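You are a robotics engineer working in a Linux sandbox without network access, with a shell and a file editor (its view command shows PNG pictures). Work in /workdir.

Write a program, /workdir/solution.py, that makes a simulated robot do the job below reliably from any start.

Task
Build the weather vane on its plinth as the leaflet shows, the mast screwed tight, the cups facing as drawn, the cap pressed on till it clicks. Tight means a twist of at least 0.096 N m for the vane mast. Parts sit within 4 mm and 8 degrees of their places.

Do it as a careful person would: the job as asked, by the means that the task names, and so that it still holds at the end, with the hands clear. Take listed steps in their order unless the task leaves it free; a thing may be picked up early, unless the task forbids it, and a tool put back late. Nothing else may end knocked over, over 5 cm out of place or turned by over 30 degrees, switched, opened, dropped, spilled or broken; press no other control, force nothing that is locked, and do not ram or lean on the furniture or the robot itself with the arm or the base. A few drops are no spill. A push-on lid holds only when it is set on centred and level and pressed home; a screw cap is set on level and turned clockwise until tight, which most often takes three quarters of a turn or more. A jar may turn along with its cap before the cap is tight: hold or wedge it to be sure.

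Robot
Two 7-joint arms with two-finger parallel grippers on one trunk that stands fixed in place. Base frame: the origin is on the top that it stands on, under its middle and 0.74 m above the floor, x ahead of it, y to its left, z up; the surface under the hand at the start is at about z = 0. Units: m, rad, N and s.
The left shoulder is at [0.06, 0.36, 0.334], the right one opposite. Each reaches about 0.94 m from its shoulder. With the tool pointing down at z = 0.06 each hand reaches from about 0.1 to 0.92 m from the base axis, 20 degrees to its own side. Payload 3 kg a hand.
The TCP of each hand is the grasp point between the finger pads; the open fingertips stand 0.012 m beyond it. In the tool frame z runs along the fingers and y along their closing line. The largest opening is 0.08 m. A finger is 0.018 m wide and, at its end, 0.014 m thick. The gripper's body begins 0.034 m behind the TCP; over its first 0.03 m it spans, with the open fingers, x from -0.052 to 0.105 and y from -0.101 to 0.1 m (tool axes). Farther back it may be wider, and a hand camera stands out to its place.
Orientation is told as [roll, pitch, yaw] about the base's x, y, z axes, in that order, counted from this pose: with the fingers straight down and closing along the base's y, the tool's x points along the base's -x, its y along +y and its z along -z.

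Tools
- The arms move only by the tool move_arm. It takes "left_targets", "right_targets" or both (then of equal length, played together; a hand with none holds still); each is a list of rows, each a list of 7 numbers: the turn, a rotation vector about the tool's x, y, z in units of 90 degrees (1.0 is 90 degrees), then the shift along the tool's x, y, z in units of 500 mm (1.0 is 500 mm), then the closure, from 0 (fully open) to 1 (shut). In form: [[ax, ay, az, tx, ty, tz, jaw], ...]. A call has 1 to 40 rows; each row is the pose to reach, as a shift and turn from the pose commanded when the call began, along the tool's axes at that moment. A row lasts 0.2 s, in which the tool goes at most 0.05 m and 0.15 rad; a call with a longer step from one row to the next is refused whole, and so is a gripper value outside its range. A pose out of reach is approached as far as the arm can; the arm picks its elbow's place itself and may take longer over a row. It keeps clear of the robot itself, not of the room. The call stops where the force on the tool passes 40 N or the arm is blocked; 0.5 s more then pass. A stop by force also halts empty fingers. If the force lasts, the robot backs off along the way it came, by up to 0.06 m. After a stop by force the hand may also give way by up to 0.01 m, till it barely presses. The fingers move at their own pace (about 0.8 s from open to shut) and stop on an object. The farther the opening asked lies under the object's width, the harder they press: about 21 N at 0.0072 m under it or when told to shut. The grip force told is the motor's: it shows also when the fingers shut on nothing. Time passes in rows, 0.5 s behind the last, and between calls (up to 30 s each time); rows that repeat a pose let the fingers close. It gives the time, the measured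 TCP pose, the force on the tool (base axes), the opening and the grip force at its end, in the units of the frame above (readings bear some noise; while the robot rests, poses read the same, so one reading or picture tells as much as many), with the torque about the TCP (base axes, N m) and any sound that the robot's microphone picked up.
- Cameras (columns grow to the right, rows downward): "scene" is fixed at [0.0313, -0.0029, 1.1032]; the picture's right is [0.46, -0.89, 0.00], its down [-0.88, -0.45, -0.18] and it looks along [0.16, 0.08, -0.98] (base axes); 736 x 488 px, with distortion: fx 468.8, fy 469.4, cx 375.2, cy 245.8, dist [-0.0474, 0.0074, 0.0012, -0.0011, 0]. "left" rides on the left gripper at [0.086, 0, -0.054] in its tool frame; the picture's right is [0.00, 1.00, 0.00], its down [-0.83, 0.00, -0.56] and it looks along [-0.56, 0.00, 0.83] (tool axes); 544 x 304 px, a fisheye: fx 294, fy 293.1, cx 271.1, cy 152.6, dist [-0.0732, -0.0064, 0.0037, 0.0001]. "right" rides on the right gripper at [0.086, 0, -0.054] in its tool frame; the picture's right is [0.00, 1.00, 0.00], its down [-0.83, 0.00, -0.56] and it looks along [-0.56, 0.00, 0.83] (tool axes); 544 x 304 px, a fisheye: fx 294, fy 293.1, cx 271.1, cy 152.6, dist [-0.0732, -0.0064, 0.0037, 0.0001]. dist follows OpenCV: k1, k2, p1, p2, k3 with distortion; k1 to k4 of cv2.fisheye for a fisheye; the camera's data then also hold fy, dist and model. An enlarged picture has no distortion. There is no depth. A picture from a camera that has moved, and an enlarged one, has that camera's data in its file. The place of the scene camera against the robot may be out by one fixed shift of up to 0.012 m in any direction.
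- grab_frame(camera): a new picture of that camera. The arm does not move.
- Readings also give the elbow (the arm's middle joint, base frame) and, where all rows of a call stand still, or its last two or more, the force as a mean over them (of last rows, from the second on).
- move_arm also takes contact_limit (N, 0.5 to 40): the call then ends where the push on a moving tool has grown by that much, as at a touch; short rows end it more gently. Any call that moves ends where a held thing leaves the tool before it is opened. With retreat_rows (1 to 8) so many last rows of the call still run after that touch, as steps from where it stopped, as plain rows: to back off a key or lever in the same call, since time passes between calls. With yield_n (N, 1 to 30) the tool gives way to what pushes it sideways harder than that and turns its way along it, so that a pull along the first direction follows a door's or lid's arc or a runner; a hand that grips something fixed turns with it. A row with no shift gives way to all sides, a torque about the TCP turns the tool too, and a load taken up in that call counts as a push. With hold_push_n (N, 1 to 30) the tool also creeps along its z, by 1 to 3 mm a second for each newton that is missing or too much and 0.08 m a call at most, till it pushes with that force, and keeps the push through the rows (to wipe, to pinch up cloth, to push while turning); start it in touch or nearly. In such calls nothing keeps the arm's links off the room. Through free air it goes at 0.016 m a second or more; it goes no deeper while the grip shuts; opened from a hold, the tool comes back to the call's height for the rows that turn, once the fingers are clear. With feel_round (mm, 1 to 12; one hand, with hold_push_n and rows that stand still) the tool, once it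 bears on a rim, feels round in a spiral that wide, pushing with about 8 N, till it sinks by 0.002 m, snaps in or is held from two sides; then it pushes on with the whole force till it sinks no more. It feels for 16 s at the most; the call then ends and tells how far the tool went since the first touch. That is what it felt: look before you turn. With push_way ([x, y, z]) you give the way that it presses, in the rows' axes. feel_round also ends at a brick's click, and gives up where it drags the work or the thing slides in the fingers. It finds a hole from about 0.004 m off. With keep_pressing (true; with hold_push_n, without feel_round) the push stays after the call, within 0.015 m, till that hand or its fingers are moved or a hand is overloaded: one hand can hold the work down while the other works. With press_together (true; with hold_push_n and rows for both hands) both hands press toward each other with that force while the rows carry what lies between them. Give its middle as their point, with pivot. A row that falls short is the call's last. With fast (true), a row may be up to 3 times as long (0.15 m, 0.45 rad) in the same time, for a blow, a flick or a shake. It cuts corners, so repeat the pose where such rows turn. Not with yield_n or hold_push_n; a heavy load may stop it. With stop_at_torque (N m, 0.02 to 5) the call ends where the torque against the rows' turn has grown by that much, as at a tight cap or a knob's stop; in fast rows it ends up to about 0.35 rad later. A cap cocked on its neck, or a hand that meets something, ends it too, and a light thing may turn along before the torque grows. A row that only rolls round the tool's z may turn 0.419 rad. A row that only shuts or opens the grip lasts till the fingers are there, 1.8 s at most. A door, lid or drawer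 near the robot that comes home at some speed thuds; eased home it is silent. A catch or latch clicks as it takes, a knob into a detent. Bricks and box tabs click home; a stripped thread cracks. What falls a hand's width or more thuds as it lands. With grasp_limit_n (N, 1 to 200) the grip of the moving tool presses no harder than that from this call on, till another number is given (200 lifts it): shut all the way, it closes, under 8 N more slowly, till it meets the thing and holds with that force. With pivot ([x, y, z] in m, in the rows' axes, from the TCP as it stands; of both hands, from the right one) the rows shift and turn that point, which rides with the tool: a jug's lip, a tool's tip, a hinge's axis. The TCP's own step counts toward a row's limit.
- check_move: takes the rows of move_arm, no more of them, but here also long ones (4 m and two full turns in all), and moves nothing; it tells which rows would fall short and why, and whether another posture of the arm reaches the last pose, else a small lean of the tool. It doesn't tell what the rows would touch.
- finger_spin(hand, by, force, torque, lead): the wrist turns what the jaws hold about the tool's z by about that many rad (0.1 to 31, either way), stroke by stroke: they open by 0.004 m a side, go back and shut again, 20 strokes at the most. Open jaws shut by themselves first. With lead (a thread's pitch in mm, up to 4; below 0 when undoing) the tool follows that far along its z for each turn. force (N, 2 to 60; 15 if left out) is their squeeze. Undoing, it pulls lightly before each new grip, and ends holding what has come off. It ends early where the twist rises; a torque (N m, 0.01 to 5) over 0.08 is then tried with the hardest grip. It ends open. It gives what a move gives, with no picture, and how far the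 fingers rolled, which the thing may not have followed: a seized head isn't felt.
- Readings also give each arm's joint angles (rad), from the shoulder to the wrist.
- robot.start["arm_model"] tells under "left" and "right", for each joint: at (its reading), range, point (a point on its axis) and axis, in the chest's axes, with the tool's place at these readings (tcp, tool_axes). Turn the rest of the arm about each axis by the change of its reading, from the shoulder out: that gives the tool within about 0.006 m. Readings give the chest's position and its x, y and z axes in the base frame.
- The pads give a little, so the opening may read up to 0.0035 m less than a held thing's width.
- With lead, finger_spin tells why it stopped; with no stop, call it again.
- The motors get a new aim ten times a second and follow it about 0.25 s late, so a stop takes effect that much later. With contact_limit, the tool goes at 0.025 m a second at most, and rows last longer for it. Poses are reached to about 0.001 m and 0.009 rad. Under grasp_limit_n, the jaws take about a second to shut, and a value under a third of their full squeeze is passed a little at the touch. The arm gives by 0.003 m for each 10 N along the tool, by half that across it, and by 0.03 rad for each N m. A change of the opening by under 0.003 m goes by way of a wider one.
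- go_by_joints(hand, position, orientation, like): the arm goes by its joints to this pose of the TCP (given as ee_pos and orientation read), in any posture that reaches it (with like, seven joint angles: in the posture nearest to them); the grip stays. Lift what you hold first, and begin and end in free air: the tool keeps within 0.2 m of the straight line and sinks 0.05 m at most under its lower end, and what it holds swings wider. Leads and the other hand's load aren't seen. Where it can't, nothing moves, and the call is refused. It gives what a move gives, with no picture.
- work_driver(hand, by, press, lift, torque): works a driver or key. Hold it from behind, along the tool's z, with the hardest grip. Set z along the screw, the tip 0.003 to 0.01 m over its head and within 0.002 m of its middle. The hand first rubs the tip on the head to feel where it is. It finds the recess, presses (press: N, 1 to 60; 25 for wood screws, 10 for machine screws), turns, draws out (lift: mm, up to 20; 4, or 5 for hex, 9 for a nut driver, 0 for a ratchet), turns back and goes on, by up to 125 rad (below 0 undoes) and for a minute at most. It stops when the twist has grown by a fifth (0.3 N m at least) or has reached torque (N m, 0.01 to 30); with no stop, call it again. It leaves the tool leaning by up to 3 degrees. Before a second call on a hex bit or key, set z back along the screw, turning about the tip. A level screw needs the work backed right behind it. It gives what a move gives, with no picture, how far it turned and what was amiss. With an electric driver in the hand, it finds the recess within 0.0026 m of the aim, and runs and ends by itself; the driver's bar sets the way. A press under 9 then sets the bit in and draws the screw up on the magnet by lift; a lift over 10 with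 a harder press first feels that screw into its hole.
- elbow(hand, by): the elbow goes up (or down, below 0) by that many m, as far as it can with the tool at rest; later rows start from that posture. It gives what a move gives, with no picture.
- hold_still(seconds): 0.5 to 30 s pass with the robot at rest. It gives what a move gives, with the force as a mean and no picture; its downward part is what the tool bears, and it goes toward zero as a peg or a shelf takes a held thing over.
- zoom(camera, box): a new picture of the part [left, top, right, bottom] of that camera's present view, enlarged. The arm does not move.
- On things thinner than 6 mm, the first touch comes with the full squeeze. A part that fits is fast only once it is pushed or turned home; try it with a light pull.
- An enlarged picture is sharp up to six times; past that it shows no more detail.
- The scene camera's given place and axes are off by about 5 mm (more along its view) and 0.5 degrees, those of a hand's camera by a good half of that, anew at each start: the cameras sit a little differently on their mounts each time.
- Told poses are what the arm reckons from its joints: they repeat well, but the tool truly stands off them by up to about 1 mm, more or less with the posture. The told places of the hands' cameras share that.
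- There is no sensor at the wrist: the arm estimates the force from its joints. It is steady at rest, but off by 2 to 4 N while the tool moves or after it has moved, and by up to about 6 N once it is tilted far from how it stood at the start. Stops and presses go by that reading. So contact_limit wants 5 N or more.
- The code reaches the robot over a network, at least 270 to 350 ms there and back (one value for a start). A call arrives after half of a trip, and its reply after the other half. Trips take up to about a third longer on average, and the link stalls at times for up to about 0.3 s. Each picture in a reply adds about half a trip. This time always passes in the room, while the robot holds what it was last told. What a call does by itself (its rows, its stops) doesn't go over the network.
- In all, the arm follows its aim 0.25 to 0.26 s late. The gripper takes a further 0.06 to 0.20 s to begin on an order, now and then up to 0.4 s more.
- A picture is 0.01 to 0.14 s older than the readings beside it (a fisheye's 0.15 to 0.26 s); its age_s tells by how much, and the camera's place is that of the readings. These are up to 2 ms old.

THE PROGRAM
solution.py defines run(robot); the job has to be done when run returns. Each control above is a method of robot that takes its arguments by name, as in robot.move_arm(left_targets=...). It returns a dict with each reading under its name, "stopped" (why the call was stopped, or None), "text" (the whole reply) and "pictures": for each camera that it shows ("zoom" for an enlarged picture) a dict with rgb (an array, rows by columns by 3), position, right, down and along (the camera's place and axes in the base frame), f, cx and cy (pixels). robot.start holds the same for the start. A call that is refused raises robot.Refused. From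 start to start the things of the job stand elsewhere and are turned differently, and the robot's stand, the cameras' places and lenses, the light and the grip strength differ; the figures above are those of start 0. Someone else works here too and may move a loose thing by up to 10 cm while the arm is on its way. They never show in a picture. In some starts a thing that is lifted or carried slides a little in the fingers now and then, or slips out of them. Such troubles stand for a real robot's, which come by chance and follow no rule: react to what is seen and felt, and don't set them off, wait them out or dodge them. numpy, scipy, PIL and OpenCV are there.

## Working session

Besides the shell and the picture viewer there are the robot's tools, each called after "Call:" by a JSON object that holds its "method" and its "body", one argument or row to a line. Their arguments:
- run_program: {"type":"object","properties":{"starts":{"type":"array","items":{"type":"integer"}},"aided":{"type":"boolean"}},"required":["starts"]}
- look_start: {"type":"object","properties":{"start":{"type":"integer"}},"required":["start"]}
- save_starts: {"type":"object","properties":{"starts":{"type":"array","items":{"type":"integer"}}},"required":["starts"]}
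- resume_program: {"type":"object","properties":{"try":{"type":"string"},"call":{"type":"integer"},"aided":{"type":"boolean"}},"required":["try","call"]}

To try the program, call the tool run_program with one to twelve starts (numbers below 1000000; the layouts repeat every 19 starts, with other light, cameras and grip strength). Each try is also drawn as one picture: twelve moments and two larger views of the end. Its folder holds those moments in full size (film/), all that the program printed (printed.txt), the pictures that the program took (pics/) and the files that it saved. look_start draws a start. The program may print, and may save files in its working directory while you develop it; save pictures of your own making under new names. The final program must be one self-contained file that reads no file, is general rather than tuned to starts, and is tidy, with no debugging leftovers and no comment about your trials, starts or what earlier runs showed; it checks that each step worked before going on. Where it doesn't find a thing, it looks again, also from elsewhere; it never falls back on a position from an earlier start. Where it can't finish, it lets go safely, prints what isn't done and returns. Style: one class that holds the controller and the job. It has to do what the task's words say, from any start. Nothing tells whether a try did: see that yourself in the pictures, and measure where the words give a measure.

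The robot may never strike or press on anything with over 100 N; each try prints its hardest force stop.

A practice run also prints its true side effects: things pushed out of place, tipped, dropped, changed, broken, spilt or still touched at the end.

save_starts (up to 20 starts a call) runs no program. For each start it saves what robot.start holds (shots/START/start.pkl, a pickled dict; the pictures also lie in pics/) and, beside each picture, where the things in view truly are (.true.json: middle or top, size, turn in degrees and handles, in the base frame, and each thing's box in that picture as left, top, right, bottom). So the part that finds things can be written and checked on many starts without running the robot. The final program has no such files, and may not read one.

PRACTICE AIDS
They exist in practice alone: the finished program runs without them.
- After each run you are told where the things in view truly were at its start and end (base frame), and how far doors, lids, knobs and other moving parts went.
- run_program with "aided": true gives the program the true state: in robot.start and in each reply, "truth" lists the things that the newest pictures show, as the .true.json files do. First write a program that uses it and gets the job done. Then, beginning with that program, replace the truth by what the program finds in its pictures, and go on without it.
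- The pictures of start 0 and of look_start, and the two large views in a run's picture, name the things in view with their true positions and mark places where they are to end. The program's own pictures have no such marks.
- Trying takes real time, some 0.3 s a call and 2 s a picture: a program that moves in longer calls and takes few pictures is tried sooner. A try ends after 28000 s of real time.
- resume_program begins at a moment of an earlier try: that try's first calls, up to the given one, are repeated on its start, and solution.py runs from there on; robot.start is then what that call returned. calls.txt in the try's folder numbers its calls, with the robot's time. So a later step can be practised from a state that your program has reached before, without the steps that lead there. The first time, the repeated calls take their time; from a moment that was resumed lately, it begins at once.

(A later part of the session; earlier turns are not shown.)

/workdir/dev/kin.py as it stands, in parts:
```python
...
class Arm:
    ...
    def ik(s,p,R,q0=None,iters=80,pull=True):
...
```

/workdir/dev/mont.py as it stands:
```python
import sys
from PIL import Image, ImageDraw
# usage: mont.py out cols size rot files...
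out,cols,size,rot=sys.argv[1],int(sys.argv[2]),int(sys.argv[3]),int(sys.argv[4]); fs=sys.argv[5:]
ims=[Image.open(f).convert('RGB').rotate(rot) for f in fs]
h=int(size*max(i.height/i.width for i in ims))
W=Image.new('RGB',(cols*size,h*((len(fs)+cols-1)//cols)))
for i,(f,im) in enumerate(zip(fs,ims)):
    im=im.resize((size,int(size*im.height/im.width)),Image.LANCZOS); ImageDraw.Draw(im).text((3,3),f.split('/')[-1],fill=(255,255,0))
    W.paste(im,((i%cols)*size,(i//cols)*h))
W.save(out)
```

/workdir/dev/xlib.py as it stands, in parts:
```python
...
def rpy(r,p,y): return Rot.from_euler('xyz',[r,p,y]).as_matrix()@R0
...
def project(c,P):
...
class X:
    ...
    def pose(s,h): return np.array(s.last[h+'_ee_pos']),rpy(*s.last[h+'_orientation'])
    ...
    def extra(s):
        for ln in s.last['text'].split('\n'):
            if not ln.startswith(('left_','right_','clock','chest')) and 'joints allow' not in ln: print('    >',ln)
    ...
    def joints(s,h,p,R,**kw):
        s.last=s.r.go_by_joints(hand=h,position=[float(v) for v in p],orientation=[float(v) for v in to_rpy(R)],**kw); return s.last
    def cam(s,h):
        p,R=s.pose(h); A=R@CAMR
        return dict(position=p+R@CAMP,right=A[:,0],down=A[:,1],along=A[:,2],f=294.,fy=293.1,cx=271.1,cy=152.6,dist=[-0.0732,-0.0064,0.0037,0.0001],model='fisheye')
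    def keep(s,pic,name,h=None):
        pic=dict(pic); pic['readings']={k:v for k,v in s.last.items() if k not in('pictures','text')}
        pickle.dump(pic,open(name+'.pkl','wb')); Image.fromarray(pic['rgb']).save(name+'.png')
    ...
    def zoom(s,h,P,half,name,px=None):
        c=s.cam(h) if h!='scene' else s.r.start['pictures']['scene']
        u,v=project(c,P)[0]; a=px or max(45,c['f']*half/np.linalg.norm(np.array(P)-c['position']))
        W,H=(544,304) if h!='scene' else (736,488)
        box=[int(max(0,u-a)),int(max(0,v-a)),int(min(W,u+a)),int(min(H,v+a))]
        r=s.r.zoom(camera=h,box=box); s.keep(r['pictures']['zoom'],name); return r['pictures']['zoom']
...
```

```bash
cd /workdir; cd runs/004*; cut -c1-330 printed.txt;  python3 ../../dev/mont.py /tmp/a.png 4 450 180 hand_side.png hand_front.png hand_back.png finger_side.png cam_side.png finger_front.png finger_shut.png finger_12.png finger_back.png own_shut_z.png own_12_z.png hand_side_full.png
```

```text
plan [ 0.313 -0.561  0.     2.704 -0.     0.999  0.313] [0.]
goto t 1.8 right [0.3997, -0.2502, 0.2999] [0.0, 0.0, 0.002] F [-0.6, -1.1, 0.4] M [0.11, -0.03, 0.1] op 0.0799 0.2 stop None q [0.304, -0.56, 0.009, 2.704, 0.007, 0.998, 0.305]
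plan [ 0.731 -0.418 -0.     2.646  0.     0.913  0.731] [0.]
goto t 4.0 left [0.3503, 0.0997, 0.2802] [0.002, -0.002, 0.0] F [1.7, 1.5, -1.2] M [0.01, 0.24, -0.04] op 0.0799 0.0 stop None q [0.703, -0.419, 0.028, 2.646, 0.01, 0.915, 0.723]
plan [ 0.391 -0.633 -0.079  2.943  1.038  0.848 -1.979] [0.]
goto t 8.2 right [0.3495, -0.1698, 0.2698] [0.002, -0.803, 1.566] F [-0.5, 0.1, 0.2] M [-0.13, 0.26, 0.07] op 0.0799 0.0 stop None q [0.408, -0.635, -0.094, 2.946, 1.037, 0.838, -1.976]
 t 14.9 left [0.3502, 0.1, 0.2797] [0.0, 0.002, 1.574] F [0.8, 1.2, -0.7] M [0.0, 0.06, -0.01] op 0.0799 0.0 stop None q [0.188, -0.482, 0.536, 2.639, 0.298, 0.948, 2.072]
 t 19.5 left [0.3501, 0.1, 0.2797] [0.0, 0.002, 1.571] F [0.8, 1.7, -1.3] M [0.01, 0.19, 0.01] op 0.0 21.0 stop None q [0.192, -0.482, 0.534, 2.639, 0.297, 0.946, 2.068]
 t 24.2 left [0.3501, 0.1, 0.2797] [-0.002, 0.002, 1.571] F [0.7, 1.8, -1.2] M [-0.02, 0.14, -0.07] op 0.0119 0.1 stop None q [0.192, -0.482, 0.534, 2.639, 0.297, 0.944, 2.068]
 t 30.5 left [0.3496, 0.0996, 0.2798] [-0.003, 0.005, -0.705] F [1.6, -0.2, -0.9] M [0.1, 0.07, 0.15] op 0.0799 0.0 stop None q [0.578, -0.421, 0.154, 2.642, 0.084, 0.922, -0.04]
plan [ 0.174 -0.606  0.     2.736 -0.     1.012  0.174] [0.]
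goto t 36.1 right [0.4001, -0.3002, 0.2996] [0.002, 0.002, 0.002] F [-1.2, 1.9, 0.2] M [-0.02, 0.01, -0.13] op 0.0799 0.0 stop None q [0.168, -0.604, 0.005, 2.735, 0.007, 1.012, 0.166]
big t 38.2 left [0.3058, 0.0003, 0.2004] [0.0, -0.004, 0.01] F [0.4, 0.4, -1.4] M [0.16, 0.12, 0.12] op 0.0799 0.0 stop None q [0.536, -0.131, 0.445, 2.592, 0.086, 0.667, 0.92]
fix t 39.3 left [0.3057, 0.0002, 0.2002] [-0.002, -0.003, -0.003] F [0.3, -0.2, -1.0] M [0.32, -0.01, 0.13] op 0.0799 0.0 stop None q [0.538, -0.131, 0.443, 2.592, 0.087, 0.665, 0.904]
fix t 40.4 left [0.3045, -0.0005, 0.1989] [0.002, 0.005, -0.004] F [0.7, 0.3, -1.4] M [0.09, 0.12, 0.14] op 0.0799 0.0 stop None q [0.538, -0.126, 0.443, 2.588, 0.091, 0.672, 0.904]
fix t 41.5 left [0.3047, 0.0002, 0.2005] [-0.003, -0.004, -0.004] F [0.4, -0.1, -0.5] M [0.02, 0.09, 0.1] op 0.0799 0.0 stop None q [0.538, -0.133, 0.445, 2.594, 0.089, 0.665, 0.906]
still t 44.4 left [0.3046, 0.0002, 0.2004] [-0.002, -0.004, -0.004] F [0.7, 0.6, -0.3] M [-0.09, 0.1, 0.07] op 0.0799 0.0 stop None q [0.538, -0.133, 0.445, 2.594, 0.089, 0.665, 0.906]
(0.0003, 0, 0) t 45.6 left [0.3045, 0.0002, 0.2004] [-0.002, -0.004, -0.004] F [0.7, 0.4, -0.4] M [-0.06, 0.07, 0.02] op 0.0799 0.1 stop None q [0.538, -0.133, 0.445, 2.594, 0.089, 0.665, 0.906]
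(0.0003, 0, 0) t 46.8 left [0.3058, -0.0002, 0.2002] [-0.002, -0.004, -0.004] F [0.3, 0.5, -0.5] M [0.01, -0.01, 0.02] op 0.0799 0.0 stop None q [0.538, -0.129, 0.443, 2.592, 0.087, 0.665, 0.906]
(0, 0.0003, 0) t 48.0 left [0.3058, -0.0002, 0.2002] [-0.002, -0.004, -0.004] F [0.4, 0.8, -0.5] M [-0.06, -0.03, 0.04] op 0.0799 0.1 stop None q [0.538, -0.129, 0.443, 2.592, 0.087, 0.665, 0.906]
(0, 0.0003, 0) t 49.1 left [0.3062, 0.0007, 0.2003] [-0.003, -0.004, -0.004] F [0.6, 0.6, -0.4] M [-0.03, -0.16, 0.02] op 0.0799 0.1 stop None q [0.536, -0.131, 0.443, 2.594, 0.089, 0.665, 0.902]
(-0.0003, 0, 0) t 50.1 left [0.305, 0.0009, 0.2001] [-0.002, -0.004, -0.004] F [1.0, 0.0, -0.6] M [0.09, -0.04, 0.02] op 0.0799 0.1 stop None q [0.538, -0.134, 0.443, 2.597, 0.091, 0.665, 0.902]
(0, -0.0003, 0) t 51.2 left [0.3051, 0.0009, 0.2001] [-0.002, -0.004, -0.004] F [1.2, 0.1, -0.6] M [0.08, -0.05, -0.01] op 0.0799 0.0 stop None q [0.538, -0.134, 0.443, 2.595, 0.091, 0.665, 0.902]
(0, 0, -0.002) t 52.3 left [0.305, 0.0008, 0.1984] [-0.002, -0.004, -0.004] F [1.5, 0.6, -0.8] M [0.07, 0.14, 0.01] op 0.0799 0.0 stop None q [0.538, -0.129, 0.443, 2.597, 0.087, 0.66, 0.904]
(0, 0, -0.002) t 53.4 left [0.3049, 0.0009, 0.1965] [-0.002, -0.004, -0.004] F [0.4, 0.8, -0.8] M [-0.03, 0.02, 0.05] op 0.0799 0.1 stop None q [0.536, -0.124, 0.445, 2.597, 0.086, 0.654, 0.908]
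(0, 0, -0.004) t 54.6 left [0.3052, 0.0008, 0.1929] [-0.002, -0.004, -0.004] F [0.8, 0.5, -1.9] M [0.1, -0.05, 0.18] op 0.0799 0.0 stop None q [0.534, -0.113, 0.447, 2.601, 0.079, 0.642, 0.911]
(0, 0, -0.01) t 55.7 left [0.3055, 0.0006, 0.1821] [-0.002, -0.004, -0.004] F [0.6, -1.1, -0.4] M [0.16, -0.02, 0.29] op 0.0799 0.1 stop None q [0.531, -0.084, 0.45, 2.604, 0.061, 0.611, 0.925]
(0, 0, 0.01) t 56.9 left [0.3052, 0.0007, 0.1924] [-0.003, -0.004, -0.004] F [1.6, 0.1, -2.1] M [0.01, 0.13, -0.11] op 0.0799 0.0 stop None q [0.534, -0.113, 0.447, 2.601, 0.079, 0.641, 0.911]
cl t 58.1 left [0.3054, 0.0004, 0.1827] [-0.002, -0.004, -0.004] F [0.6, 2.3, -0.3] M [-0.11, -0.02, 0.32] op 0.0799 0.0 stop None q [0.529, -0.086, 0.45, 2.604, 0.063, 0.613, 0.923]
near t 61.2 left [0.2578, 0.1953, 0.1573] [0.004, 0.0, 0.003] F [1.5, 0.4, -1.3] M [0.15, 0.1, 0.02] op 0.0799 0.0 stop None q [-0.283, -1.574, 1.426, 3.032, 1.424, 1.59, -0.171]
    > left hand out of reach, approached as far as the arm can: row 6 (row 6: joint 4 at its end (1 is at the shoulder); short by 0.02 m and 0.0 rad)
near t 62.4 left [0.2581, 0.1983, 0.1574] [0.002, 0.002, 0.003] F [1.7, 1.7, -1.1] M [-0.1, 0.16, 0.09] op 0.0799 0.1 stop None q [-0.305, -1.723, 1.464, 3.033, 1.478, 1.735, -0.194]
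    > left hand out of reach, approached as far as the arm can: row 1 (row 1: joint 2, 4 at its end (1 is at the shoulder); short by 0.031 m and 0.0 rad)
{'stopped': None, 'text': 'left hand would fall short: row 1 (row 1: joint 2, 4 at its end (1 is at the shoulder); short by 0.07 m and 0.0 rad; another posture of the arm reaches the last pose)', 'left hand would fall short': 'row 1 (row 1: joint 2, 4 at its end (1 is at the shoulder); short by 0.07 m and 0.0 rad; another postur
{'stopped': None, 'text': 'every row is in reach', 'every row is in reach': '', 'pictures': {}}
far t 64.4 left [0.3054, 0.2303, 0.1799] [0.002, 0.003, 0.004] F [0.4, 0.5, -1.3] M [-0.07, 0.16, 0.02] op 0.0799 0.0 stop None q [-0.576, -1.524, 1.332, 2.958, 1.326, 1.571, -0.394]
    > left hand out of reach, approached as far as the arm can: row 2 (row 2: the arm would meet the robot's body; short by 0.01 m and 0.0 rad)
```

View /tmp/a.png

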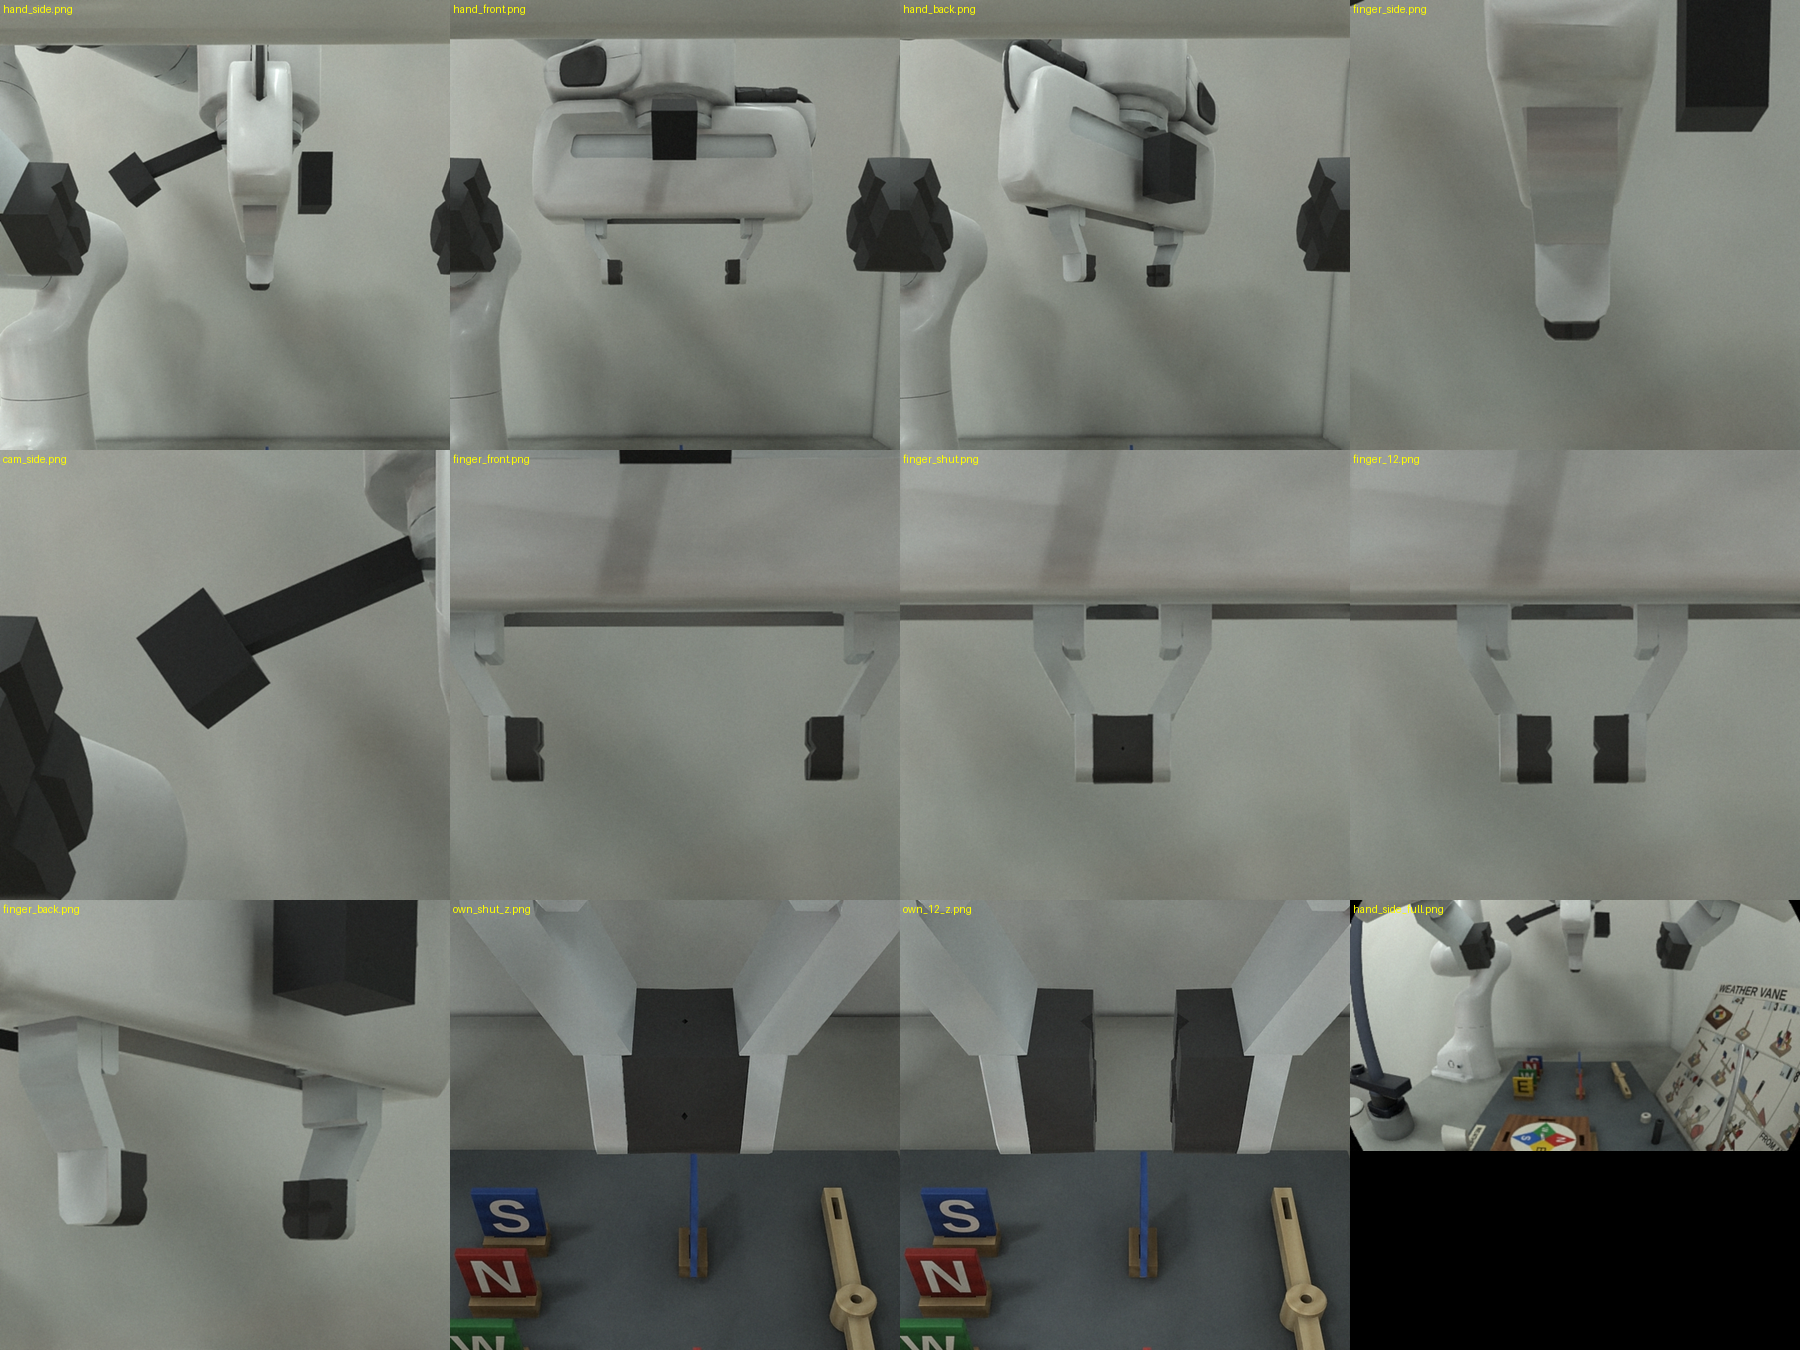

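```bash
cd /workdir; cat >> dev/kin.py <<'EOF'
class Y(X):
    "moves relative to the tracked commanded pose"
    def __init__(s,robot):
        X.__init__(s,robot); s.cmd={h:s.pose(h) for h in('left','right')}
        s.arm={h:Arm(MODEL[h],np.array([0,0,0.334])) for h in('left','right')}
    def go(s,h,p=None,R=None,jaw=None,step=0.04,rstep=0.13,hold=0,tag='',**kw):
        p0,Ra=s.cmd[h]
        p=p0 if p is None else np.array(p,float); R=Ra if R is None else R
        if jaw is not None: s.jaw[h]=jaw
        d=Ra.T@(p-p0); w=Rot.from_matrix(Ra.T@R).as_rotvec()
        n=max(1,int(np.ceil(max(np.linalg.norm(d)/step,np.linalg.norm(w)/rstep))))
        rows=[[*(w*i/n/(np.pi/2)),*(d*i/n/0.5),s.jaw[h]] for i in range(1,n+1)]
        rows+=[rows[-1]]*hold
        s.last=s.r.move_arm(**{h+'_targets':[[float(v) for v in r] for r in rows]},**kw)
        s.cmd[h]=(p,R)
        if s.last['stopped'] or 'hold_push_n' in kw or 'yield_n' in kw or 'out of reach' in s.last['text']: s.cmd[h]=s.pose(h)
        s.show(h,tag); s.extra(); return s.last
    def by(s,h,d,**kw): return s.go(h,s.cmd[h][0]+np.array(d),**kw)
    def to(s,h,p,R,tag=''):
        q,e=s.arm[h].ik(p,R)
        s.joints(h,p,R,like=[float(v) for v in q[0]]); s.cmd[h]=(np.array(p,float),R); s.show(h,tag+' to e%.3f'%e[0]); s.extra()
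    def show(s,h,tag=''):
        l=s.last
        print(tag,'t',l['clock'],h[0],l[h+'_ee_pos'],l[h+'_orientation'],'F',l[h+'_wrist_force'],'M',l[h+'_moment'],'op',l[h+'_opening'],l[h+'_gripper_force'],l['stopped'] or '')
    def truth(s,*names):
        for t in s.last.get('truth',[]):
            if any(n in t['name'] for n in names): print('   T',{k:v for k,v in t.items() if k!='box'})
    def peek(s,h,P,half,name,*names):
        c=s.cam(h); u,v=project(c,P)[0]; a=max(45,c['f']*half/np.linalg.norm(np.array(P)-c['position']))
        r=s.r.zoom(camera=h,box=[int(max(0,u-a)),int(max(0,v-a)),int(min(544,u+a)),int(min(304,v+a))]); s.keep(r['pictures']['zoom'],name)
        for t in r.get('truth',[]):
            if any(n in t['name'] for n in names): print('   T',{k:v for k,v in t.items() if k!='box'})
EOF
python3 -c "
import pickle
print('MODEL=',pickle.load(open('shots/0/start.pkl','rb'))['arm_model'])" > dev/model.py
cat > dev/e3.py <<'EOF'
def run(robot):
    x=Y(robot); R=rpy(0,0,0); r='right'
    x.to('left',[0.33,0.27,0.2],rpy(0,-0.6,-1.57))
    x.to(r,[0.47,-0.14,0.26],R)
    x.go(r,[0.47,-0.14,0.195],jaw=0.6,step=0.02)
    x.go(r,jaw=1,tag='grip')
    x.by(r,[0,0,0.08],step=0.02)
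    x.to(r,[0.305,-0.005,0.275],rpy(0,0,1.5))
    x.go(r,[0.305,-0.005,0.236],step=0.01)
    x.peek('left',[0.305,-0.005,0.06],0.03,'m1','mast','plinth')
    x.peek('right',[0.305,-0.005,0.06],0.03,'m1r')
    x.by(r,[0,0,-0.012],contact_limit=5,step=0.002,tag='touch')
    x.peek('left',[0.305,-0.005,0.06],0.03,'m2','mast')
    x.go(r,hold=10,hold_push_n=6,feel_round=3,tag='feel')
    x.peek('left',[0.305,-0.005,0.06],0.03,'m3','mast')
    for i in range(3):
        x.go(r,R=rpy(0,0,1.5-1.3*(i+1)),hold_push_n=4,rstep=0.2,stop_at_torque=0.3,tag='turn')
        x.peek('left',[0.305,-0.005,0.06],0.03,f'm4{i}','mast')
    for i in range(3):
        x.last=robot.finger_spin(hand=r,by=12,force=15,torque=0.13,lead=1); x.show(r,'spin'); x.extra()
        x.peek('left',[0.305,-0.005,0.06],0.03,f'm5{i}','mast')
EOF
cat dev/xlib.py dev/model.py dev/kin.py dev/e3.py > solution.py
```

```text
(no output)
```

Call:
{"method": "run_program", "body": {
  "starts": [14],
  "aided": true
}}

```text
start 14: the program ran to its end; ended at 100 s after 25 calls; force stops 0; side effects: wv mast is still touched; picture: runs/005_start14/film.png
truly, at the start (base frame, m): north tile middle [0.245, 0.265, 0.044], turned 0.0 degrees; east tile middle [0.245, 0.165, 0.044], turned 0.0 degrees; south tile middle [0.245, 0.315, 0.044], turned 0.0 degrees; west tile middle [0.245, 0.215, 0.044], turned 0.0 degrees; bearing bead middle [0.47, 0.07, 0.026], turned -90.0 degrees; arrow shaft middle [0.455, 0.255, 0.029], turned -90.0 degrees; arrow head middle [0.36, 0.173, 0.041], turned -90.0 degrees; tail fin middle [0.36, 0.315, 0.044], turned -90.0 degrees; spacer tube middle [0.47, 0.005, 0.04], turned -90.0 degrees; rotor cross middle [0.405, -0.295, 0.03], turned -45.0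 degrees; wind cup middle [0.355, -0.141, 0.047], turned 92.0 degrees; wind cup middle [0.191, -0.044, 0.047], turned -72.0 degrees; wind cup middle [0.245, -0.225, 0.048], turned -90.0 degrees; wind cup middle [0.245, -0.375, 0.048], turned -90.0 degrees; vane mast middle [0.47, -0.14, 0.115], turned -90.0 degrees; spindle cap middle [0.47, -0.065, 0.028], turned -90.0 degrees
truly, at the end (base frame, m): north tile middle [0.245, 0.265, 0.044], turned 0.0 degrees; east tile middle [0.245, 0.165, 0.044], turned 0.0 degrees; south tile middle [0.245, 0.315, 0.044], turned 0.0 degrees; west tile middle [0.245, 0.215, 0.044], turned 0.0 degrees; bearing bead middle [0.47, 0.07, 0.026], turned -90.0 degrees; arrow shaft middle [0.455, 0.255, 0.029], turned -90.0 degrees; arrow head middle [0.36, 0.173, 0.041], turned -90.0 degrees; tail fin middle [0.36, 0.315, 0.044], turned -90.0 degrees; spacer tube middle [0.47, 0.005, 0.04], turned -90.0 degrees; rotor cross middle [0.405, -0.295, 0.03], turned -45.0 degrees; wind cup middle [0.355, -0.141, 0.047], turned 92.0 degrees; wind cup middle [0.191, -0.044, 0.047], turned -73.0 degrees; wind cup middle [0.245, -0.225, 0.048], turned -90.0 degrees; wind cup middle [0.245, -0.375, 0.048], turned -90.0 degrees; vane mast middle [0.305, -0.005, 0.143], turned 177.0 degrees; spindle cap middle [0.47, -0.065, 0.028], turned -90.0 degrees
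, 'centre': [0.304, -0.005, 0.144], 'size': [0.02, 0.02, 0.192], 'yaw': -152.0, 'tilt': 1, 'foot_top_z': [0.047, 0.24]}
turn t 48.2 r [0.3043, -0.0066, 0.2189] [0.0, 0.002, -1.925] F [0.7, 1.8, 1.0] M [0.1, 0.02, -0.1] op 0.0054 26.2 stopped in row 6 (right hand): the arm was blocked (forearm on the robot's body); the commanded pose is now the measured one
    > right hand out of reach, approached as far as the arm can: row 5 (row 5: the arm would meet the robot's body; short by 0.0 m and 0.105 rad)
    > the right forearm leant on something, up to 144 N
    > hardest press of base, trunk or arm so far: 144 N
    > stops so far: 1
    > stopped in row 6 (right hand): the arm was blocked (forearm on the robot's body); the commanded pose is now the measured one
   T {'name': 'vane mast', 'centre': [0.304, -0.007, 0.144], 'size': [0.02, 0.02, 0.192], 'yaw': 177.0, 'tilt': 1, 'foot_top_z': [0.048, 0.24]}
spin t 65.1 r [0.3041, -0.0066, 0.2185] [-0.002, 0.002, -1.925] F [-0.8, -0.1, 0.0] M [0.06, -0.12, -0.14] op 0.0054 15.2 the arm has no room for the strokes
    > the right forearm leant on something, up to 36 N
    > hardest press of base, trunk or arm so far: 144 N
    > stops so far: 1
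    > fingers rolled: 0.0
    > strokes: 3
    > stopped: the arm has no room for the strokes
   T {'name': 'vane mast', 'centre': [0.305, -0.005, 0.143], 'size': [0.02, 0.02, 0.192], 'yaw': 177.0, 'tilt': 0, 'foot_top_z': [0.047, 0.239]}
spin t 81.9 r [0.304, -0.0067, 0.2183] [-0.002, 0.002, -1.923] F [-0.4, -0.8, -0.2] M [0.14, -0.04, -0.09] op 0.0054 15.6 the arm has no room for the strokes
    > the right forearm leant on something, up to 7 N
    > hardest press of base, trunk or arm so far: 144 N
    > stops so far: 1
    > fingers rolled: 0.0
    > strokes: 3
    > stopped: the arm has no room for the strokes
   T {'name': 'vane mast', 'centre': [0.304, -0.005, 0.143], 'size': [0.02, 0.02, 0.192], 'yaw': 177.0, 'tilt': 0, 'foot_top_z': [0.047, 0.239]}
spin t 99.5 r [0.3041, -0.0067, 0.2182] [-0.002, 0.002, -1.923] F [0.6, -0.4, 0.1] M [0.11, 0.09, -0.04] op 0.0054 15.9 the arm has no room for the strokes
    > the right forearm leant on something, up to 7 N
    > hardest press of base, trunk or arm so far: 144 N
    > stops so far: 1
    > fingers rolled: 0.0
    > strokes: 3
    > stopped: the arm has no room for the strokes
   T {'name': 'vane mast', 'centre': [0.305, -0.005, 0.143], 'size': [0.02, 0.02, 0.192], 'yaw': 177.0, 'tilt': 0, 'foot_top_z': [0.047, 0.239]}
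```

```bash
cd /workdir; cd runs/005*; cut -c1-420 printed.txt;  python3 ../../dev/mont.py /tmp/a.png 5 300 180 m*.png
```

```text
 to e0.034 t 4.3 l [0.3302, 0.2698, 0.1997] [0.002, -0.604, -1.567] F [1.5, 1.1, -1.7] M [0.02, 0.05, 0.1] op 0.0799 0.1 
 to e0.000 t 5.9 r [0.4695, -0.1398, 0.2598] [-0.002, -0.002, 0.0] F [0.9, 0.8, 0.0] M [-0.02, 0.08, -0.03] op 0.0799 0.2 
 t 7.6 r [0.4702, -0.14, 0.1951] [0.0, 0.002, 0.0] F [-0.9, -0.2, 0.7] M [0.02, 0.13, 0.15] op 0.032 0.1 
grip t 9.1 r [0.4701, -0.1399, 0.1952] [0.0, 0.002, 0.0] F [-1.1, -0.8, 0.2] M [0.06, 0.12, 0.12] op 0.0054 26.1 
 t 11.1 r [0.4693, -0.1403, 0.2751] [0.0, 0.002, 0.0] F [-0.9, 0.1, 0.0] M [-0.07, -0.11, 0.05] op 0.0054 26.4 
 to e0.000 t 13.6 r [0.3048, -0.005, 0.2751] [-0.002, 0.003, 1.494] F [0.1, -0.3, -0.3] M [0.1, 0.07, 0.06] op 0.0054 25.9 
 t 15.3 r [0.3051, -0.005, 0.2361] [-0.001, 0.004, 1.503] F [0.2, -0.4, -0.8] M [0.08, 0.04, 0.03] op 0.0054 26.2 
   T {'name': 'vane mast', 'centre': [0.305, -0.005, 0.156], 'size': [0.02, 0.02, 0.192], 'yaw': -4.0, 'tilt': 0, 'foot_top_z': [0.06, 0.252]}
touch t 19.4 r [0.3049, -0.0053, 0.2234] [0.0, 0.004, 1.503] F [-1.0, -1.9, -2.5] M [0.28, -0.14, 0.09] op 0.0054 25.9 
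   T {'name': 'vane mast', 'centre': [0.305, -0.005, 0.144], 'size': [0.02, 0.02, 0.192], 'yaw': -4.0, 'tilt': 0, 'foot_top_z': [0.048, 0.24]}
feel t 37.9 r [0.3037, -0.0048, 0.2233] [-0.004, -0.002, 1.492] F [2.9, -3.2, 9.0] M [-0.08, 0.08, 0.05] op 0.0054 25.9 
    > the right tool went since the first touch: [-0.0015, 0.0005, -0.0001]
   T {'name': 'vane mast', 'centre': [0.304, -0.005, 0.144], 'size': [0.02, 0.02, 0.192], 'yaw': -5.0, 'tilt': 0, 'foot_top_z': [0.048, 0.24]}
turn t 41.5 r [0.3033, -0.0047, 0.2234] [0.0, -0.002, 0.208] F [2.4, -2.7, 4.6] M [-0.09, -0.17, -0.06] op 0.0054 26.4 
   T {'name': 'vane mast', 'centre': [0.304, -0.005, 0.144], 'size': [0.02, 0.02, 0.192], 'yaw': -78.0, 'tilt': 1, 'foot_top_z': [0.048, 0.24]}
turn t 44.6 r [0.3033, -0.005, 0.223] [-0.004, 0.001, -1.105] F [2.3, -1.0, 2.0] M [0.09, -0.04, -0.08] op 0.0054 25.5 
   T {'name': 'vane mast', 'centre': [0.304, -0.005, 0.144], 'size': [0.02, 0.02, 0.192], 'yaw': -152.0, 'tilt': 1, 'foot_top_z': [0.047, 0.24]}
turn t 48.2 r [0.3043, -0.0066, 0.2189] [0.0, 0.002, -1.925] F [0.7, 1.8, 1.0] M [0.1, 0.02, -0.1] op 0.0054 26.2 stopped in row 6 (right hand): the arm was blocked (forearm on the robot's body); the commanded pose is now the measured one
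    > right hand out of reach, approached as far as the arm can: row 5 (row 5: the arm would meet the robot's body; short by 0.0 m and 0.105 rad)
    > the right forearm leant on something, up to 144 N
    > hardest press of base, trunk or arm so far: 144 N
    > stops so far: 1
    > stopped in row 6 (right hand): the arm was blocked (forearm on the robot's body); the commanded pose is now the measured one
   T {'name': 'vane mast', 'centre': [0.304, -0.007, 0.144], 'size': [0.02, 0.02, 0.192], 'yaw': 177.0, 'tilt': 1, 'foot_top_z': [0.048, 0.24]}
spin t 65.1 r [0.3041, -0.0066, 0.2185] [-0.002, 0.002, -1.925] F [-0.8, -0.1, 0.0] M [0.06, -0.12, -0.14] op 0.0054 15.2 the arm has no room for the strokes
    > the right forearm leant on something, up to 36 N
    > hardest press of base, trunk or arm so far: 144 N
    > stops so far: 1
    > fingers rolled: 0.0
    > strokes: 3
    > stopped: the arm has no room for the strokes
   T {'name': 'vane mast', 'centre': [0.305, -0.005, 0.143], 'size': [0.02, 0.02, 0.192], 'yaw': 177.0, 'tilt': 0, 'foot_top_z': [0.047, 0.239]}
spin t 81.9 r [0.304, -0.0067, 0.2183] [-0.002, 0.002, -1.923] F [-0.4, -0.8, -0.2] M [0.14, -0.04, -0.09] op 0.0054 15.6 the arm has no room for the strokes
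    > the right forearm leant on something, up to 7 N
    > hardest press of base, trunk or arm so far: 144 N
    > stops so far: 1
    > fingers rolled: 0.0
    > strokes: 3
    > stopped: the arm has no room for the strokes
   T {'name': 'vane mast', 'centre': [0.304, -0.005, 0.143], 'size': [0.02, 0.02, 0.192], 'yaw': 177.0, 'tilt': 0, 'foot_top_z': [0.047, 0.239]}
spin t 99.5 r [0.3041, -0.0067, 0.2182] [-0.002, 0.002, -1.923] F [0.6, -0.4, 0.1] M [0.11, 0.09, -0.04] op 0.0054 15.9 the arm has no room for the strokes
    > the right forearm leant on something, up to 7 N
    > hardest press of base, trunk or arm so far: 144 N
    > stops so far: 1
    > fingers rolled: 0.0
    > strokes: 3
    > stopped: the arm has no room for the strokes
   T {'name': 'vane mast', 'centre': [0.305, -0.005, 0.143], 'size': [0.02, 0.02, 0.192], 'yaw': 177.0, 'tilt': 0, 'foot_top_z': [0.047, 0.239]}
```

View /tmp/a.png

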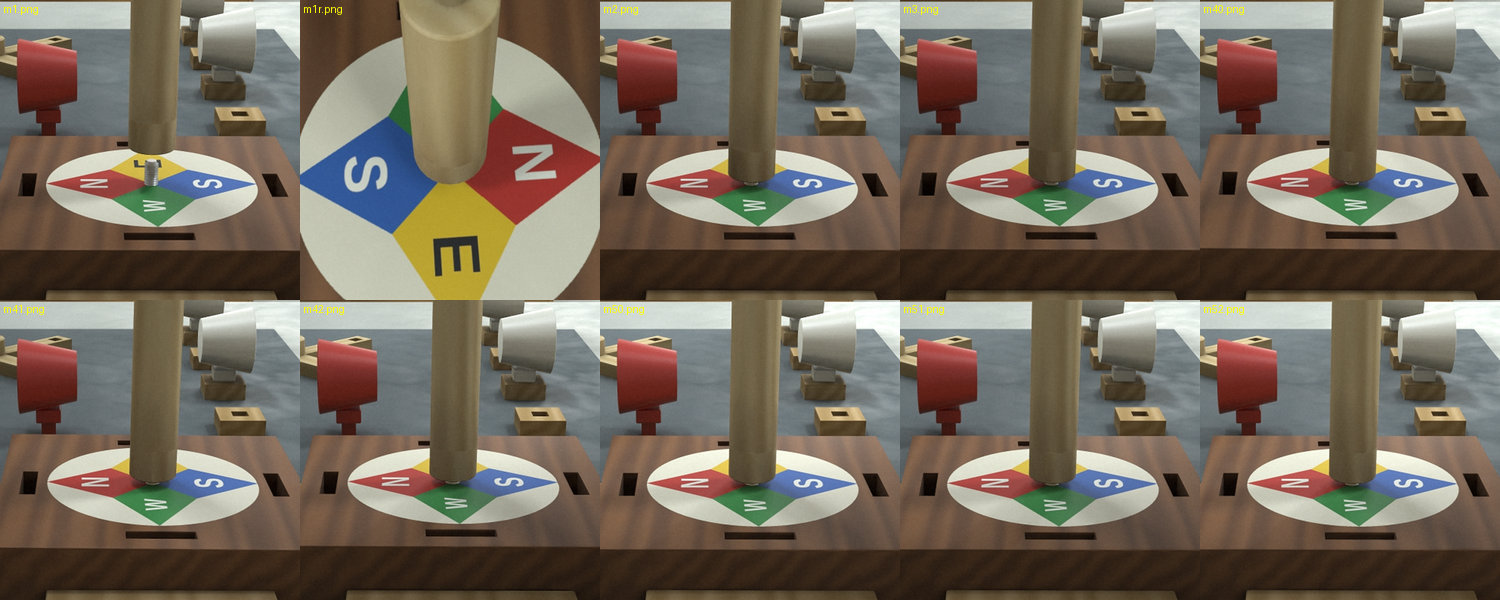

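```bash
cd /workdir; cat runs/005*/calls.txt | head -14; cat > dev/e4.py <<'EOF'
def run(robot):
    x=Y(robot); r='right'; x.jaw[r]=1
    print(list(robot.start.keys()))
    x.cmd[r]=(np.array([0.305,-0.005,0.224]),rpy(0,0,1.5))
    def roll(a,n=None,**kw):
        n=n or int(np.ceil(abs(a)/0.41))
        x.last=robot.move_arm(right_targets=[[0,0,a*i/n/(np.pi/2),0,0,kw.get('dz',0)*i/n/0.5,x.jaw[r]] for i in range(1,n+1)],**{k:v for k,v in kw.items() if k!='dz'})
        x.show(r,'roll %.2f'%a); x.extra(); x.truth('mast'); print('  q',x.last['right_joint angles'])
    def jaw(v):
        x.jaw[r]=v; x.last=robot.move_arm(right_targets=[[0,0,0,0,0,0,v]]); x.show(r,'jaw')
    roll(2.3,hold_push_n=4)
    for i in range(2):
        jaw(0.8); roll(-2.9); jaw(1); roll(2.9,stop_at_torque=0.06,hold_push_n=4)
    x.peek('left',[0.305,-0.005,0.06],0.03,'m4','mast')
    jaw(0.8); roll(-2.3)
    for i in range(2):
        x.last=robot.finger_spin(hand=r,by=14,force=15,torque=0.13,lead=1); x.show(r,'spin'); x.extra()
        x.peek('left',[0.305,-0.005,0.06],0.03,f'm5{i}','mast')
EOF
cat dev/xlib.py dev/model.py dev/kin.py dev/e4.py > solution.py
```

```text
1 4.3 s go_by_joints
2 5.9 s go_by_joints
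3 7.6 s move_arm
4 9.1 s move_arm
5 11.1 s move_arm
6 13.6 s go_by_joints
7 15.3 s move_arm
8 15.8 s zoom
9 16.7 s zoom
10 19.4 s move_arm
11 19.9 s zoom
12 37.9 s move_arm
13 38.4 s zoom
14 41.5 s move_arm
```

Call:
{"method": "resume_program", "body": {
  "try": "005_start14",
  "call": 10,
  "aided": true
}}

```text
start 14: the program ran to its end; ended at 132 s after 16 calls; force stops 0; side effects: none; picture: runs/006_start14/film.png
truly, at the start (base frame, m): north tile middle [0.245, 0.265, 0.044], turned 0.0 degrees; east tile middle [0.245, 0.165, 0.044], turned 0.0 degrees; south tile middle [0.245, 0.315, 0.044], turned 0.0 degrees; west tile middle [0.245, 0.215, 0.044], turned 0.0 degrees; bearing bead middle [0.47, 0.07, 0.026], turned -90.0 degrees; arrow shaft middle [0.455, 0.255, 0.029], turned -90.0 degrees; arrow head middle [0.36, 0.173, 0.041], turned -90.0 degrees; tail fin middle [0.36, 0.315, 0.044], turned -90.0 degrees; spacer tube middle [0.47, 0.005, 0.04], turned -90.0 degrees; rotor cross middle [0.405, -0.295, 0.03], turned -45.0 degrees; wind cup middle [0.355, -0.141, 0.047], turned 92.0 degrees; wind cup middle [0.191, -0.044, 0.047], turned -72.0 degrees; wind cup middle [0.245, -0.225, 0.048], turned -90.0 degrees; wind cup middle [0.245, -0.375, 0.048], turned -90.0 degrees; vane mast middle [0.47, -0.14, 0.115], turned -90.0 degrees; spindle cap middle [0.47, -0.065, 0.028], turned -90.0 degrees
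truly, at the end (base frame, m): north tile middle [0.245, 0.265, 0.044], turned 0.0 degrees; east tile middle [0.245, 0.165, 0.044], turned 0.0 degrees; south tile middle [0.245, 0.315, 0.044], turned 0.0 degrees; west tile middle [0.245, 0.215, 0.044], turned 0.0 degrees; bearing bead middle [0.47, 0.07, 0.026], turned -90.0 degrees; arrow shaft middle [0.455, 0.255, 0.029], turned -90.0 degrees; arrow head middle [0.36, 0.173, 0.041], turned -90.0 degrees; tail fin middle [0.36, 0.315, 0.044], turned -90.0 degrees; spacer tube middle [0.47, 0.005, 0.04], turned -90.0 degrees; rotor cross middle [0.405, -0.295, 0.03], turned -45.0 degrees; wind cup middle [0.355, -0.141, 0.047], turned 92.0 degrees; wind cup middle [0.191, -0.044, 0.047], turned -73.0 degrees; wind cup middle [0.245, -0.225, 0.048], turned -90.0 degrees; wind cup middle [0.245, -0.375, 0.048], turned -90.0 degrees; vane mast middle [0.305, -0.005, 0.14], turned 14.0 degrees; spindle cap middle [0.47, -0.065, 0.028], turned -90.0 degrees
[0.047, 0.24]}
  q [0.911, -0.175, 0.056, 2.587, 0.017, 0.731, -0.927]
jaw t 30.2 r [0.3052, -0.005, 0.2213] [0.002, 0.0, 1.88] F [-0.2, 0.4, -0.6] M [-0.26, -0.03, 0.0] op 0.0163 0.1 
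roll -2.90 t 33.4 r [0.3053, -0.0047, 0.2213] [0.0, 0.002, -1.503] F [-0.9, 1.0, 0.9] M [-0.19, -0.02, 0.15] op 0.0163 0.0 
   T {'name': 'vane mast', 'centre': [0.305, -0.005, 0.143], 'size': [0.02, 0.02, 0.192], 'yaw': -148.0, 'tilt': 0, 'foot_top_z': [0.047, 0.24]}
  q [1.705, -0.236, -0.754, 2.583, -0.236, 0.745, -3.639]
jaw t 35.1 r [0.3053, -0.0049, 0.2214] [-0.002, 0.002, -1.506] F [-1.3, 0.5, 0.8] M [-0.12, 0.05, 0.12] op 0.0054 26.1 
roll 2.90 t 38.6 r [0.3054, -0.0052, 0.2209] [0.002, 0.0, 1.873] F [0.2, -0.5, 1.4] M [0.05, 0.04, 0.14] op 0.0054 26.0 stopped in row 8 (right hand): the torque grew by the amount asked; the commanded pose is now the measured one
    > stopped in row 8 (right hand): the torque grew by the amount asked; the commanded pose is now the measured one
   T {'name': 'vane mast', 'centre': [0.305, -0.005, 0.143], 'size': [0.02, 0.02, 0.192], 'yaw': 47.0, 'tilt': 0, 'foot_top_z': [0.047, 0.239]}
  q [1.281, -0.183, -0.321, 2.587, -0.084, 0.733, -0.843]
   T {'name': 'vane mast', 'centre': [0.305, -0.005, 0.143], 'size': [0.02, 0.02, 0.192], 'yaw': 47.0, 'tilt': 0, 'foot_top_z': [0.047, 0.239]}
jaw t 40.7 r [0.3053, -0.0051, 0.2209] [0.001, 0.002, 1.874] F [0.7, -1.3, 0.6] M [0.08, 0.09, 0.2] op 0.0163 0.0 
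roll -2.30 t 42.8 r [0.3051, -0.005, 0.2212] [0.0, -0.003, -2.098] F [-1.3, 0.2, 0.0] M [0.03, -0.03, 0.07] op 0.0163 0.0 
   T {'name': 'vane mast', 'centre': [0.305, -0.005, 0.143], 'size': [0.02, 0.02, 0.192], 'yaw': 47.0, 'tilt': 0, 'foot_top_z': [0.047, 0.239]}
  q [1.515, -0.204, -0.559, 2.583, -0.161, 0.74, -3.101]
spin t 84.2 r [0.3054, -0.0055, 0.2181] [0.001, -0.004, -0.403] F [0.0, -0.6, 1.4] M [0.05, 0.14, -0.02] op 0.0126 0.1 
    > fingers rolled: 13.998
    > strokes: 5
   T {'name': 'vane mast', 'centre': [0.305, -0.005, 0.141], 'size': [0.02, 0.02, 0.192], 'yaw': -33.0, 'tilt': 0, 'foot_top_z': [0.044, 0.237]}
spin t 131.6 r [0.3061, -0.0049, 0.2164] [0.0, 0.004, 0.744] F [0.0, -0.1, -0.3] M [0.01, 0.12, -0.11] op 0.0122 0.1 the twist at the wrist rose to the torque asked for
    > fingers rolled: 7.575
    > strokes: 5
    > stopped: the twist at the wrist rose to the torque asked for
   T {'name': 'vane mast', 'centre': [0.305, -0.005, 0.14], 'size': [0.02, 0.02, 0.192], 'yaw': 14.0, 'tilt': 0, 'foot_top_z': [0.044, 0.236]}
```

```bash
cd /workdir; cd runs/006*; cut -c1-420 printed.txt; cat calls.txt | tail -22 | tr '\n' ';'
```

```text
['stopped', 'text', 'clock', 'left_ee_pos', 'left_orientation', 'left_wrist_force', 'left_moment', 'left_opening', 'left_gripper_force', 'left_joint angles', 'left_elbow', 'right_ee_pos', 'right_orientation', 'right_wrist_force', 'right_moment', 'right_opening', 'right_gripper_force', 'right_joint angles', 'right_elbow', "right joints allow a turn about the tool's z of", 'chest position', 'chest axes', 'truth', 'pict
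roll 2.30 t 22.0 r [0.3048, -0.0048, 0.2229] [-0.002, -0.003, -0.803] F [-1.7, -0.7, 2.2] M [0.05, -0.04, 0.1] op 0.0054 25.7 
   T {'name': 'vane mast', 'centre': [0.305, -0.005, 0.143], 'size': [0.02, 0.02, 0.192], 'yaw': -135.0, 'tilt': 0, 'foot_top_z': [0.047, 0.24]}
  q [0.709, -0.185, 0.262, 2.585, 0.066, 0.738, 1.721]
jaw t 23.5 r [0.3052, -0.0051, 0.2213] [-0.002, -0.003, -0.803] F [0.6, 0.0, 0.9] M [-0.05, 0.12, 0.04] op 0.0163 0.1 
roll -2.90 t 26.0 r [0.3053, -0.0048, 0.2215] [0.005, -0.002, 2.108] F [0.4, 1.2, 0.5] M [-0.12, 0.11, -0.02] op 0.0163 0.1 
   T {'name': 'vane mast', 'centre': [0.305, -0.005, 0.143], 'size': [0.02, 0.02, 0.192], 'yaw': -135.0, 'tilt': 0, 'foot_top_z': [0.047, 0.24]}
  q [0.941, -0.175, 0.026, 2.585, 0.012, 0.735, -1.152]
jaw t 27.6 r [0.3053, -0.005, 0.2213] [0.004, -0.002, 2.101] F [-1.5, 0.1, 0.4] M [-0.07, -0.01, 0.01] op 0.0054 25.9 
roll 2.90 t 28.9 r [0.3052, -0.005, 0.2213] [0.002, 0.0, 1.88] F [-0.3, -0.2, -0.3] M [-0.28, -0.03, 0.02] op 0.0054 25.8 stopped in row 2 (right hand): the torque grew by the amount asked; the commanded pose is now the measured one
    > stopped in row 2 (right hand): the torque grew by the amount asked; the commanded pose is now the measured one
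   T {'name': 'vane mast', 'centre': [0.305, -0.005, 0.143], 'size': [0.02, 0.02, 0.192], 'yaw': -148.0, 'tilt': 0, 'foot_top_z': [0.047, 0.24]}
  q [0.911, -0.175, 0.056, 2.587, 0.017, 0.731, -0.927]
jaw t 30.2 r [0.3052, -0.005, 0.2213] [0.002, 0.0, 1.88] F [-0.2, 0.4, -0.6] M [-0.26, -0.03, 0.0] op 0.0163 0.1 
roll -2.90 t 33.4 r [0.3053, -0.0047, 0.2213] [0.0, 0.002, -1.503] F [-0.9, 1.0, 0.9] M [-0.19, -0.02, 0.15] op 0.0163 0.0 
   T {'name': 'vane mast', 'centre': [0.305, -0.005, 0.143], 'size': [0.02, 0.02, 0.192], 'yaw': -148.0, 'tilt': 0, 'foot_top_z': [0.047, 0.24]}
  q [1.705, -0.236, -0.754, 2.583, -0.236, 0.745, -3.639]
jaw t 35.1 r [0.3053, -0.0049, 0.2214] [-0.002, 0.002, -1.506] F [-1.3, 0.5, 0.8] M [-0.12, 0.05, 0.12] op 0.0054 26.1 
roll 2.90 t 38.6 r [0.3054, -0.0052, 0.2209] [0.002, 0.0, 1.873] F [0.2, -0.5, 1.4] M [0.05, 0.04, 0.14] op 0.0054 26.0 stopped in row 8 (right hand): the torque grew by the amount asked; the commanded pose is now the measured one
    > stopped in row 8 (right hand): the torque grew by the amount asked; the commanded pose is now the measured one
   T {'name': 'vane mast', 'centre': [0.305, -0.005, 0.143], 'size': [0.02, 0.02, 0.192], 'yaw': 47.0, 'tilt': 0, 'foot_top_z': [0.047, 0.239]}
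  q [1.281, -0.183, -0.321, 2.587, -0.084, 0.733, -0.843]
   T {'name': 'vane mast', 'centre': [0.305, -0.005, 0.143], 'size': [0.02, 0.02, 0.192], 'yaw': 47.0, 'tilt': 0, 'foot_top_z': [0.047, 0.239]}
jaw t 40.7 r [0.3053, -0.0051, 0.2209] [0.001, 0.002, 1.874] F [0.7, -1.3, 0.6] M [0.08, 0.09, 0.2] op 0.0163 0.0 
roll -2.30 t 42.8 r [0.3051, -0.005, 0.2212] [0.0, -0.003, -2.098] F [-1.3, 0.2, 0.0] M [0.03, -0.03, 0.07] op 0.0163 0.0 
   T {'name': 'vane mast', 'centre': [0.305, -0.005, 0.143], 'size': [0.02, 0.02, 0.192], 'yaw': 47.0, 'tilt': 0, 'foot_top_z': [0.047, 0.239]}
  q [1.515, -0.204, -0.559, 2.583, -0.161, 0.74, -3.101]
spin t 84.2 r [0.3054, -0.0055, 0.2181] [0.001, -0.004, -0.403] F [0.0, -0.6, 1.4] M [0.05, 0.14, -0.02] op 0.0126 0.1 
    > fingers rolled: 13.998
    > strokes: 5
   T {'name': 'vane mast', 'centre': [0.305, -0.005, 0.141], 'size': [0.02, 0.02, 0.192], 'yaw': -33.0, 'tilt': 0, 'foot_top_z': [0.044, 0.237]}
spin t 131.6 r [0.3061, -0.0049, 0.2164] [0.0, 0.004, 0.744] F [0.0, -0.1, -0.3] M [0.01, 0.12, -0.11] op 0.0122 0.1 the twist at the wrist rose to the torque asked for
    > fingers rolled: 7.575
    > strokes: 5
    > stopped: the twist at the wrist rose to the torque asked for
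   T {'name': 'vane mast', 'centre': [0.305, -0.005, 0.14], 'size': [0.02, 0.02, 0.192], 'yaw': 14.0, 'tilt': 0, 'foot_top_z': [0.044, 0.236]}
5 11.1 s move_arm;6 13.6 s go_by_joints;7 15.3 s move_arm;8 15.8 s zoom;9 16.7 s zoom;10 19.4 s move_arm;11 22.0 s move_arm;12 23.5 s move_arm;13 26.0 s move_arm;14 27.6 s move_arm;15 28.9 s move_arm;16 30.2 s move_arm;17 33.4 s move_arm;18 35.1 s move_arm;19 38.6 s move_arm;20 39.0 s zoom;21 40.7 s move_arm;22 42.8 s move_arm;23 84.2 s finger_spin;24 84.6 s zoom;25 131.6 s finger_spin;26 131.9 s zoom;
```

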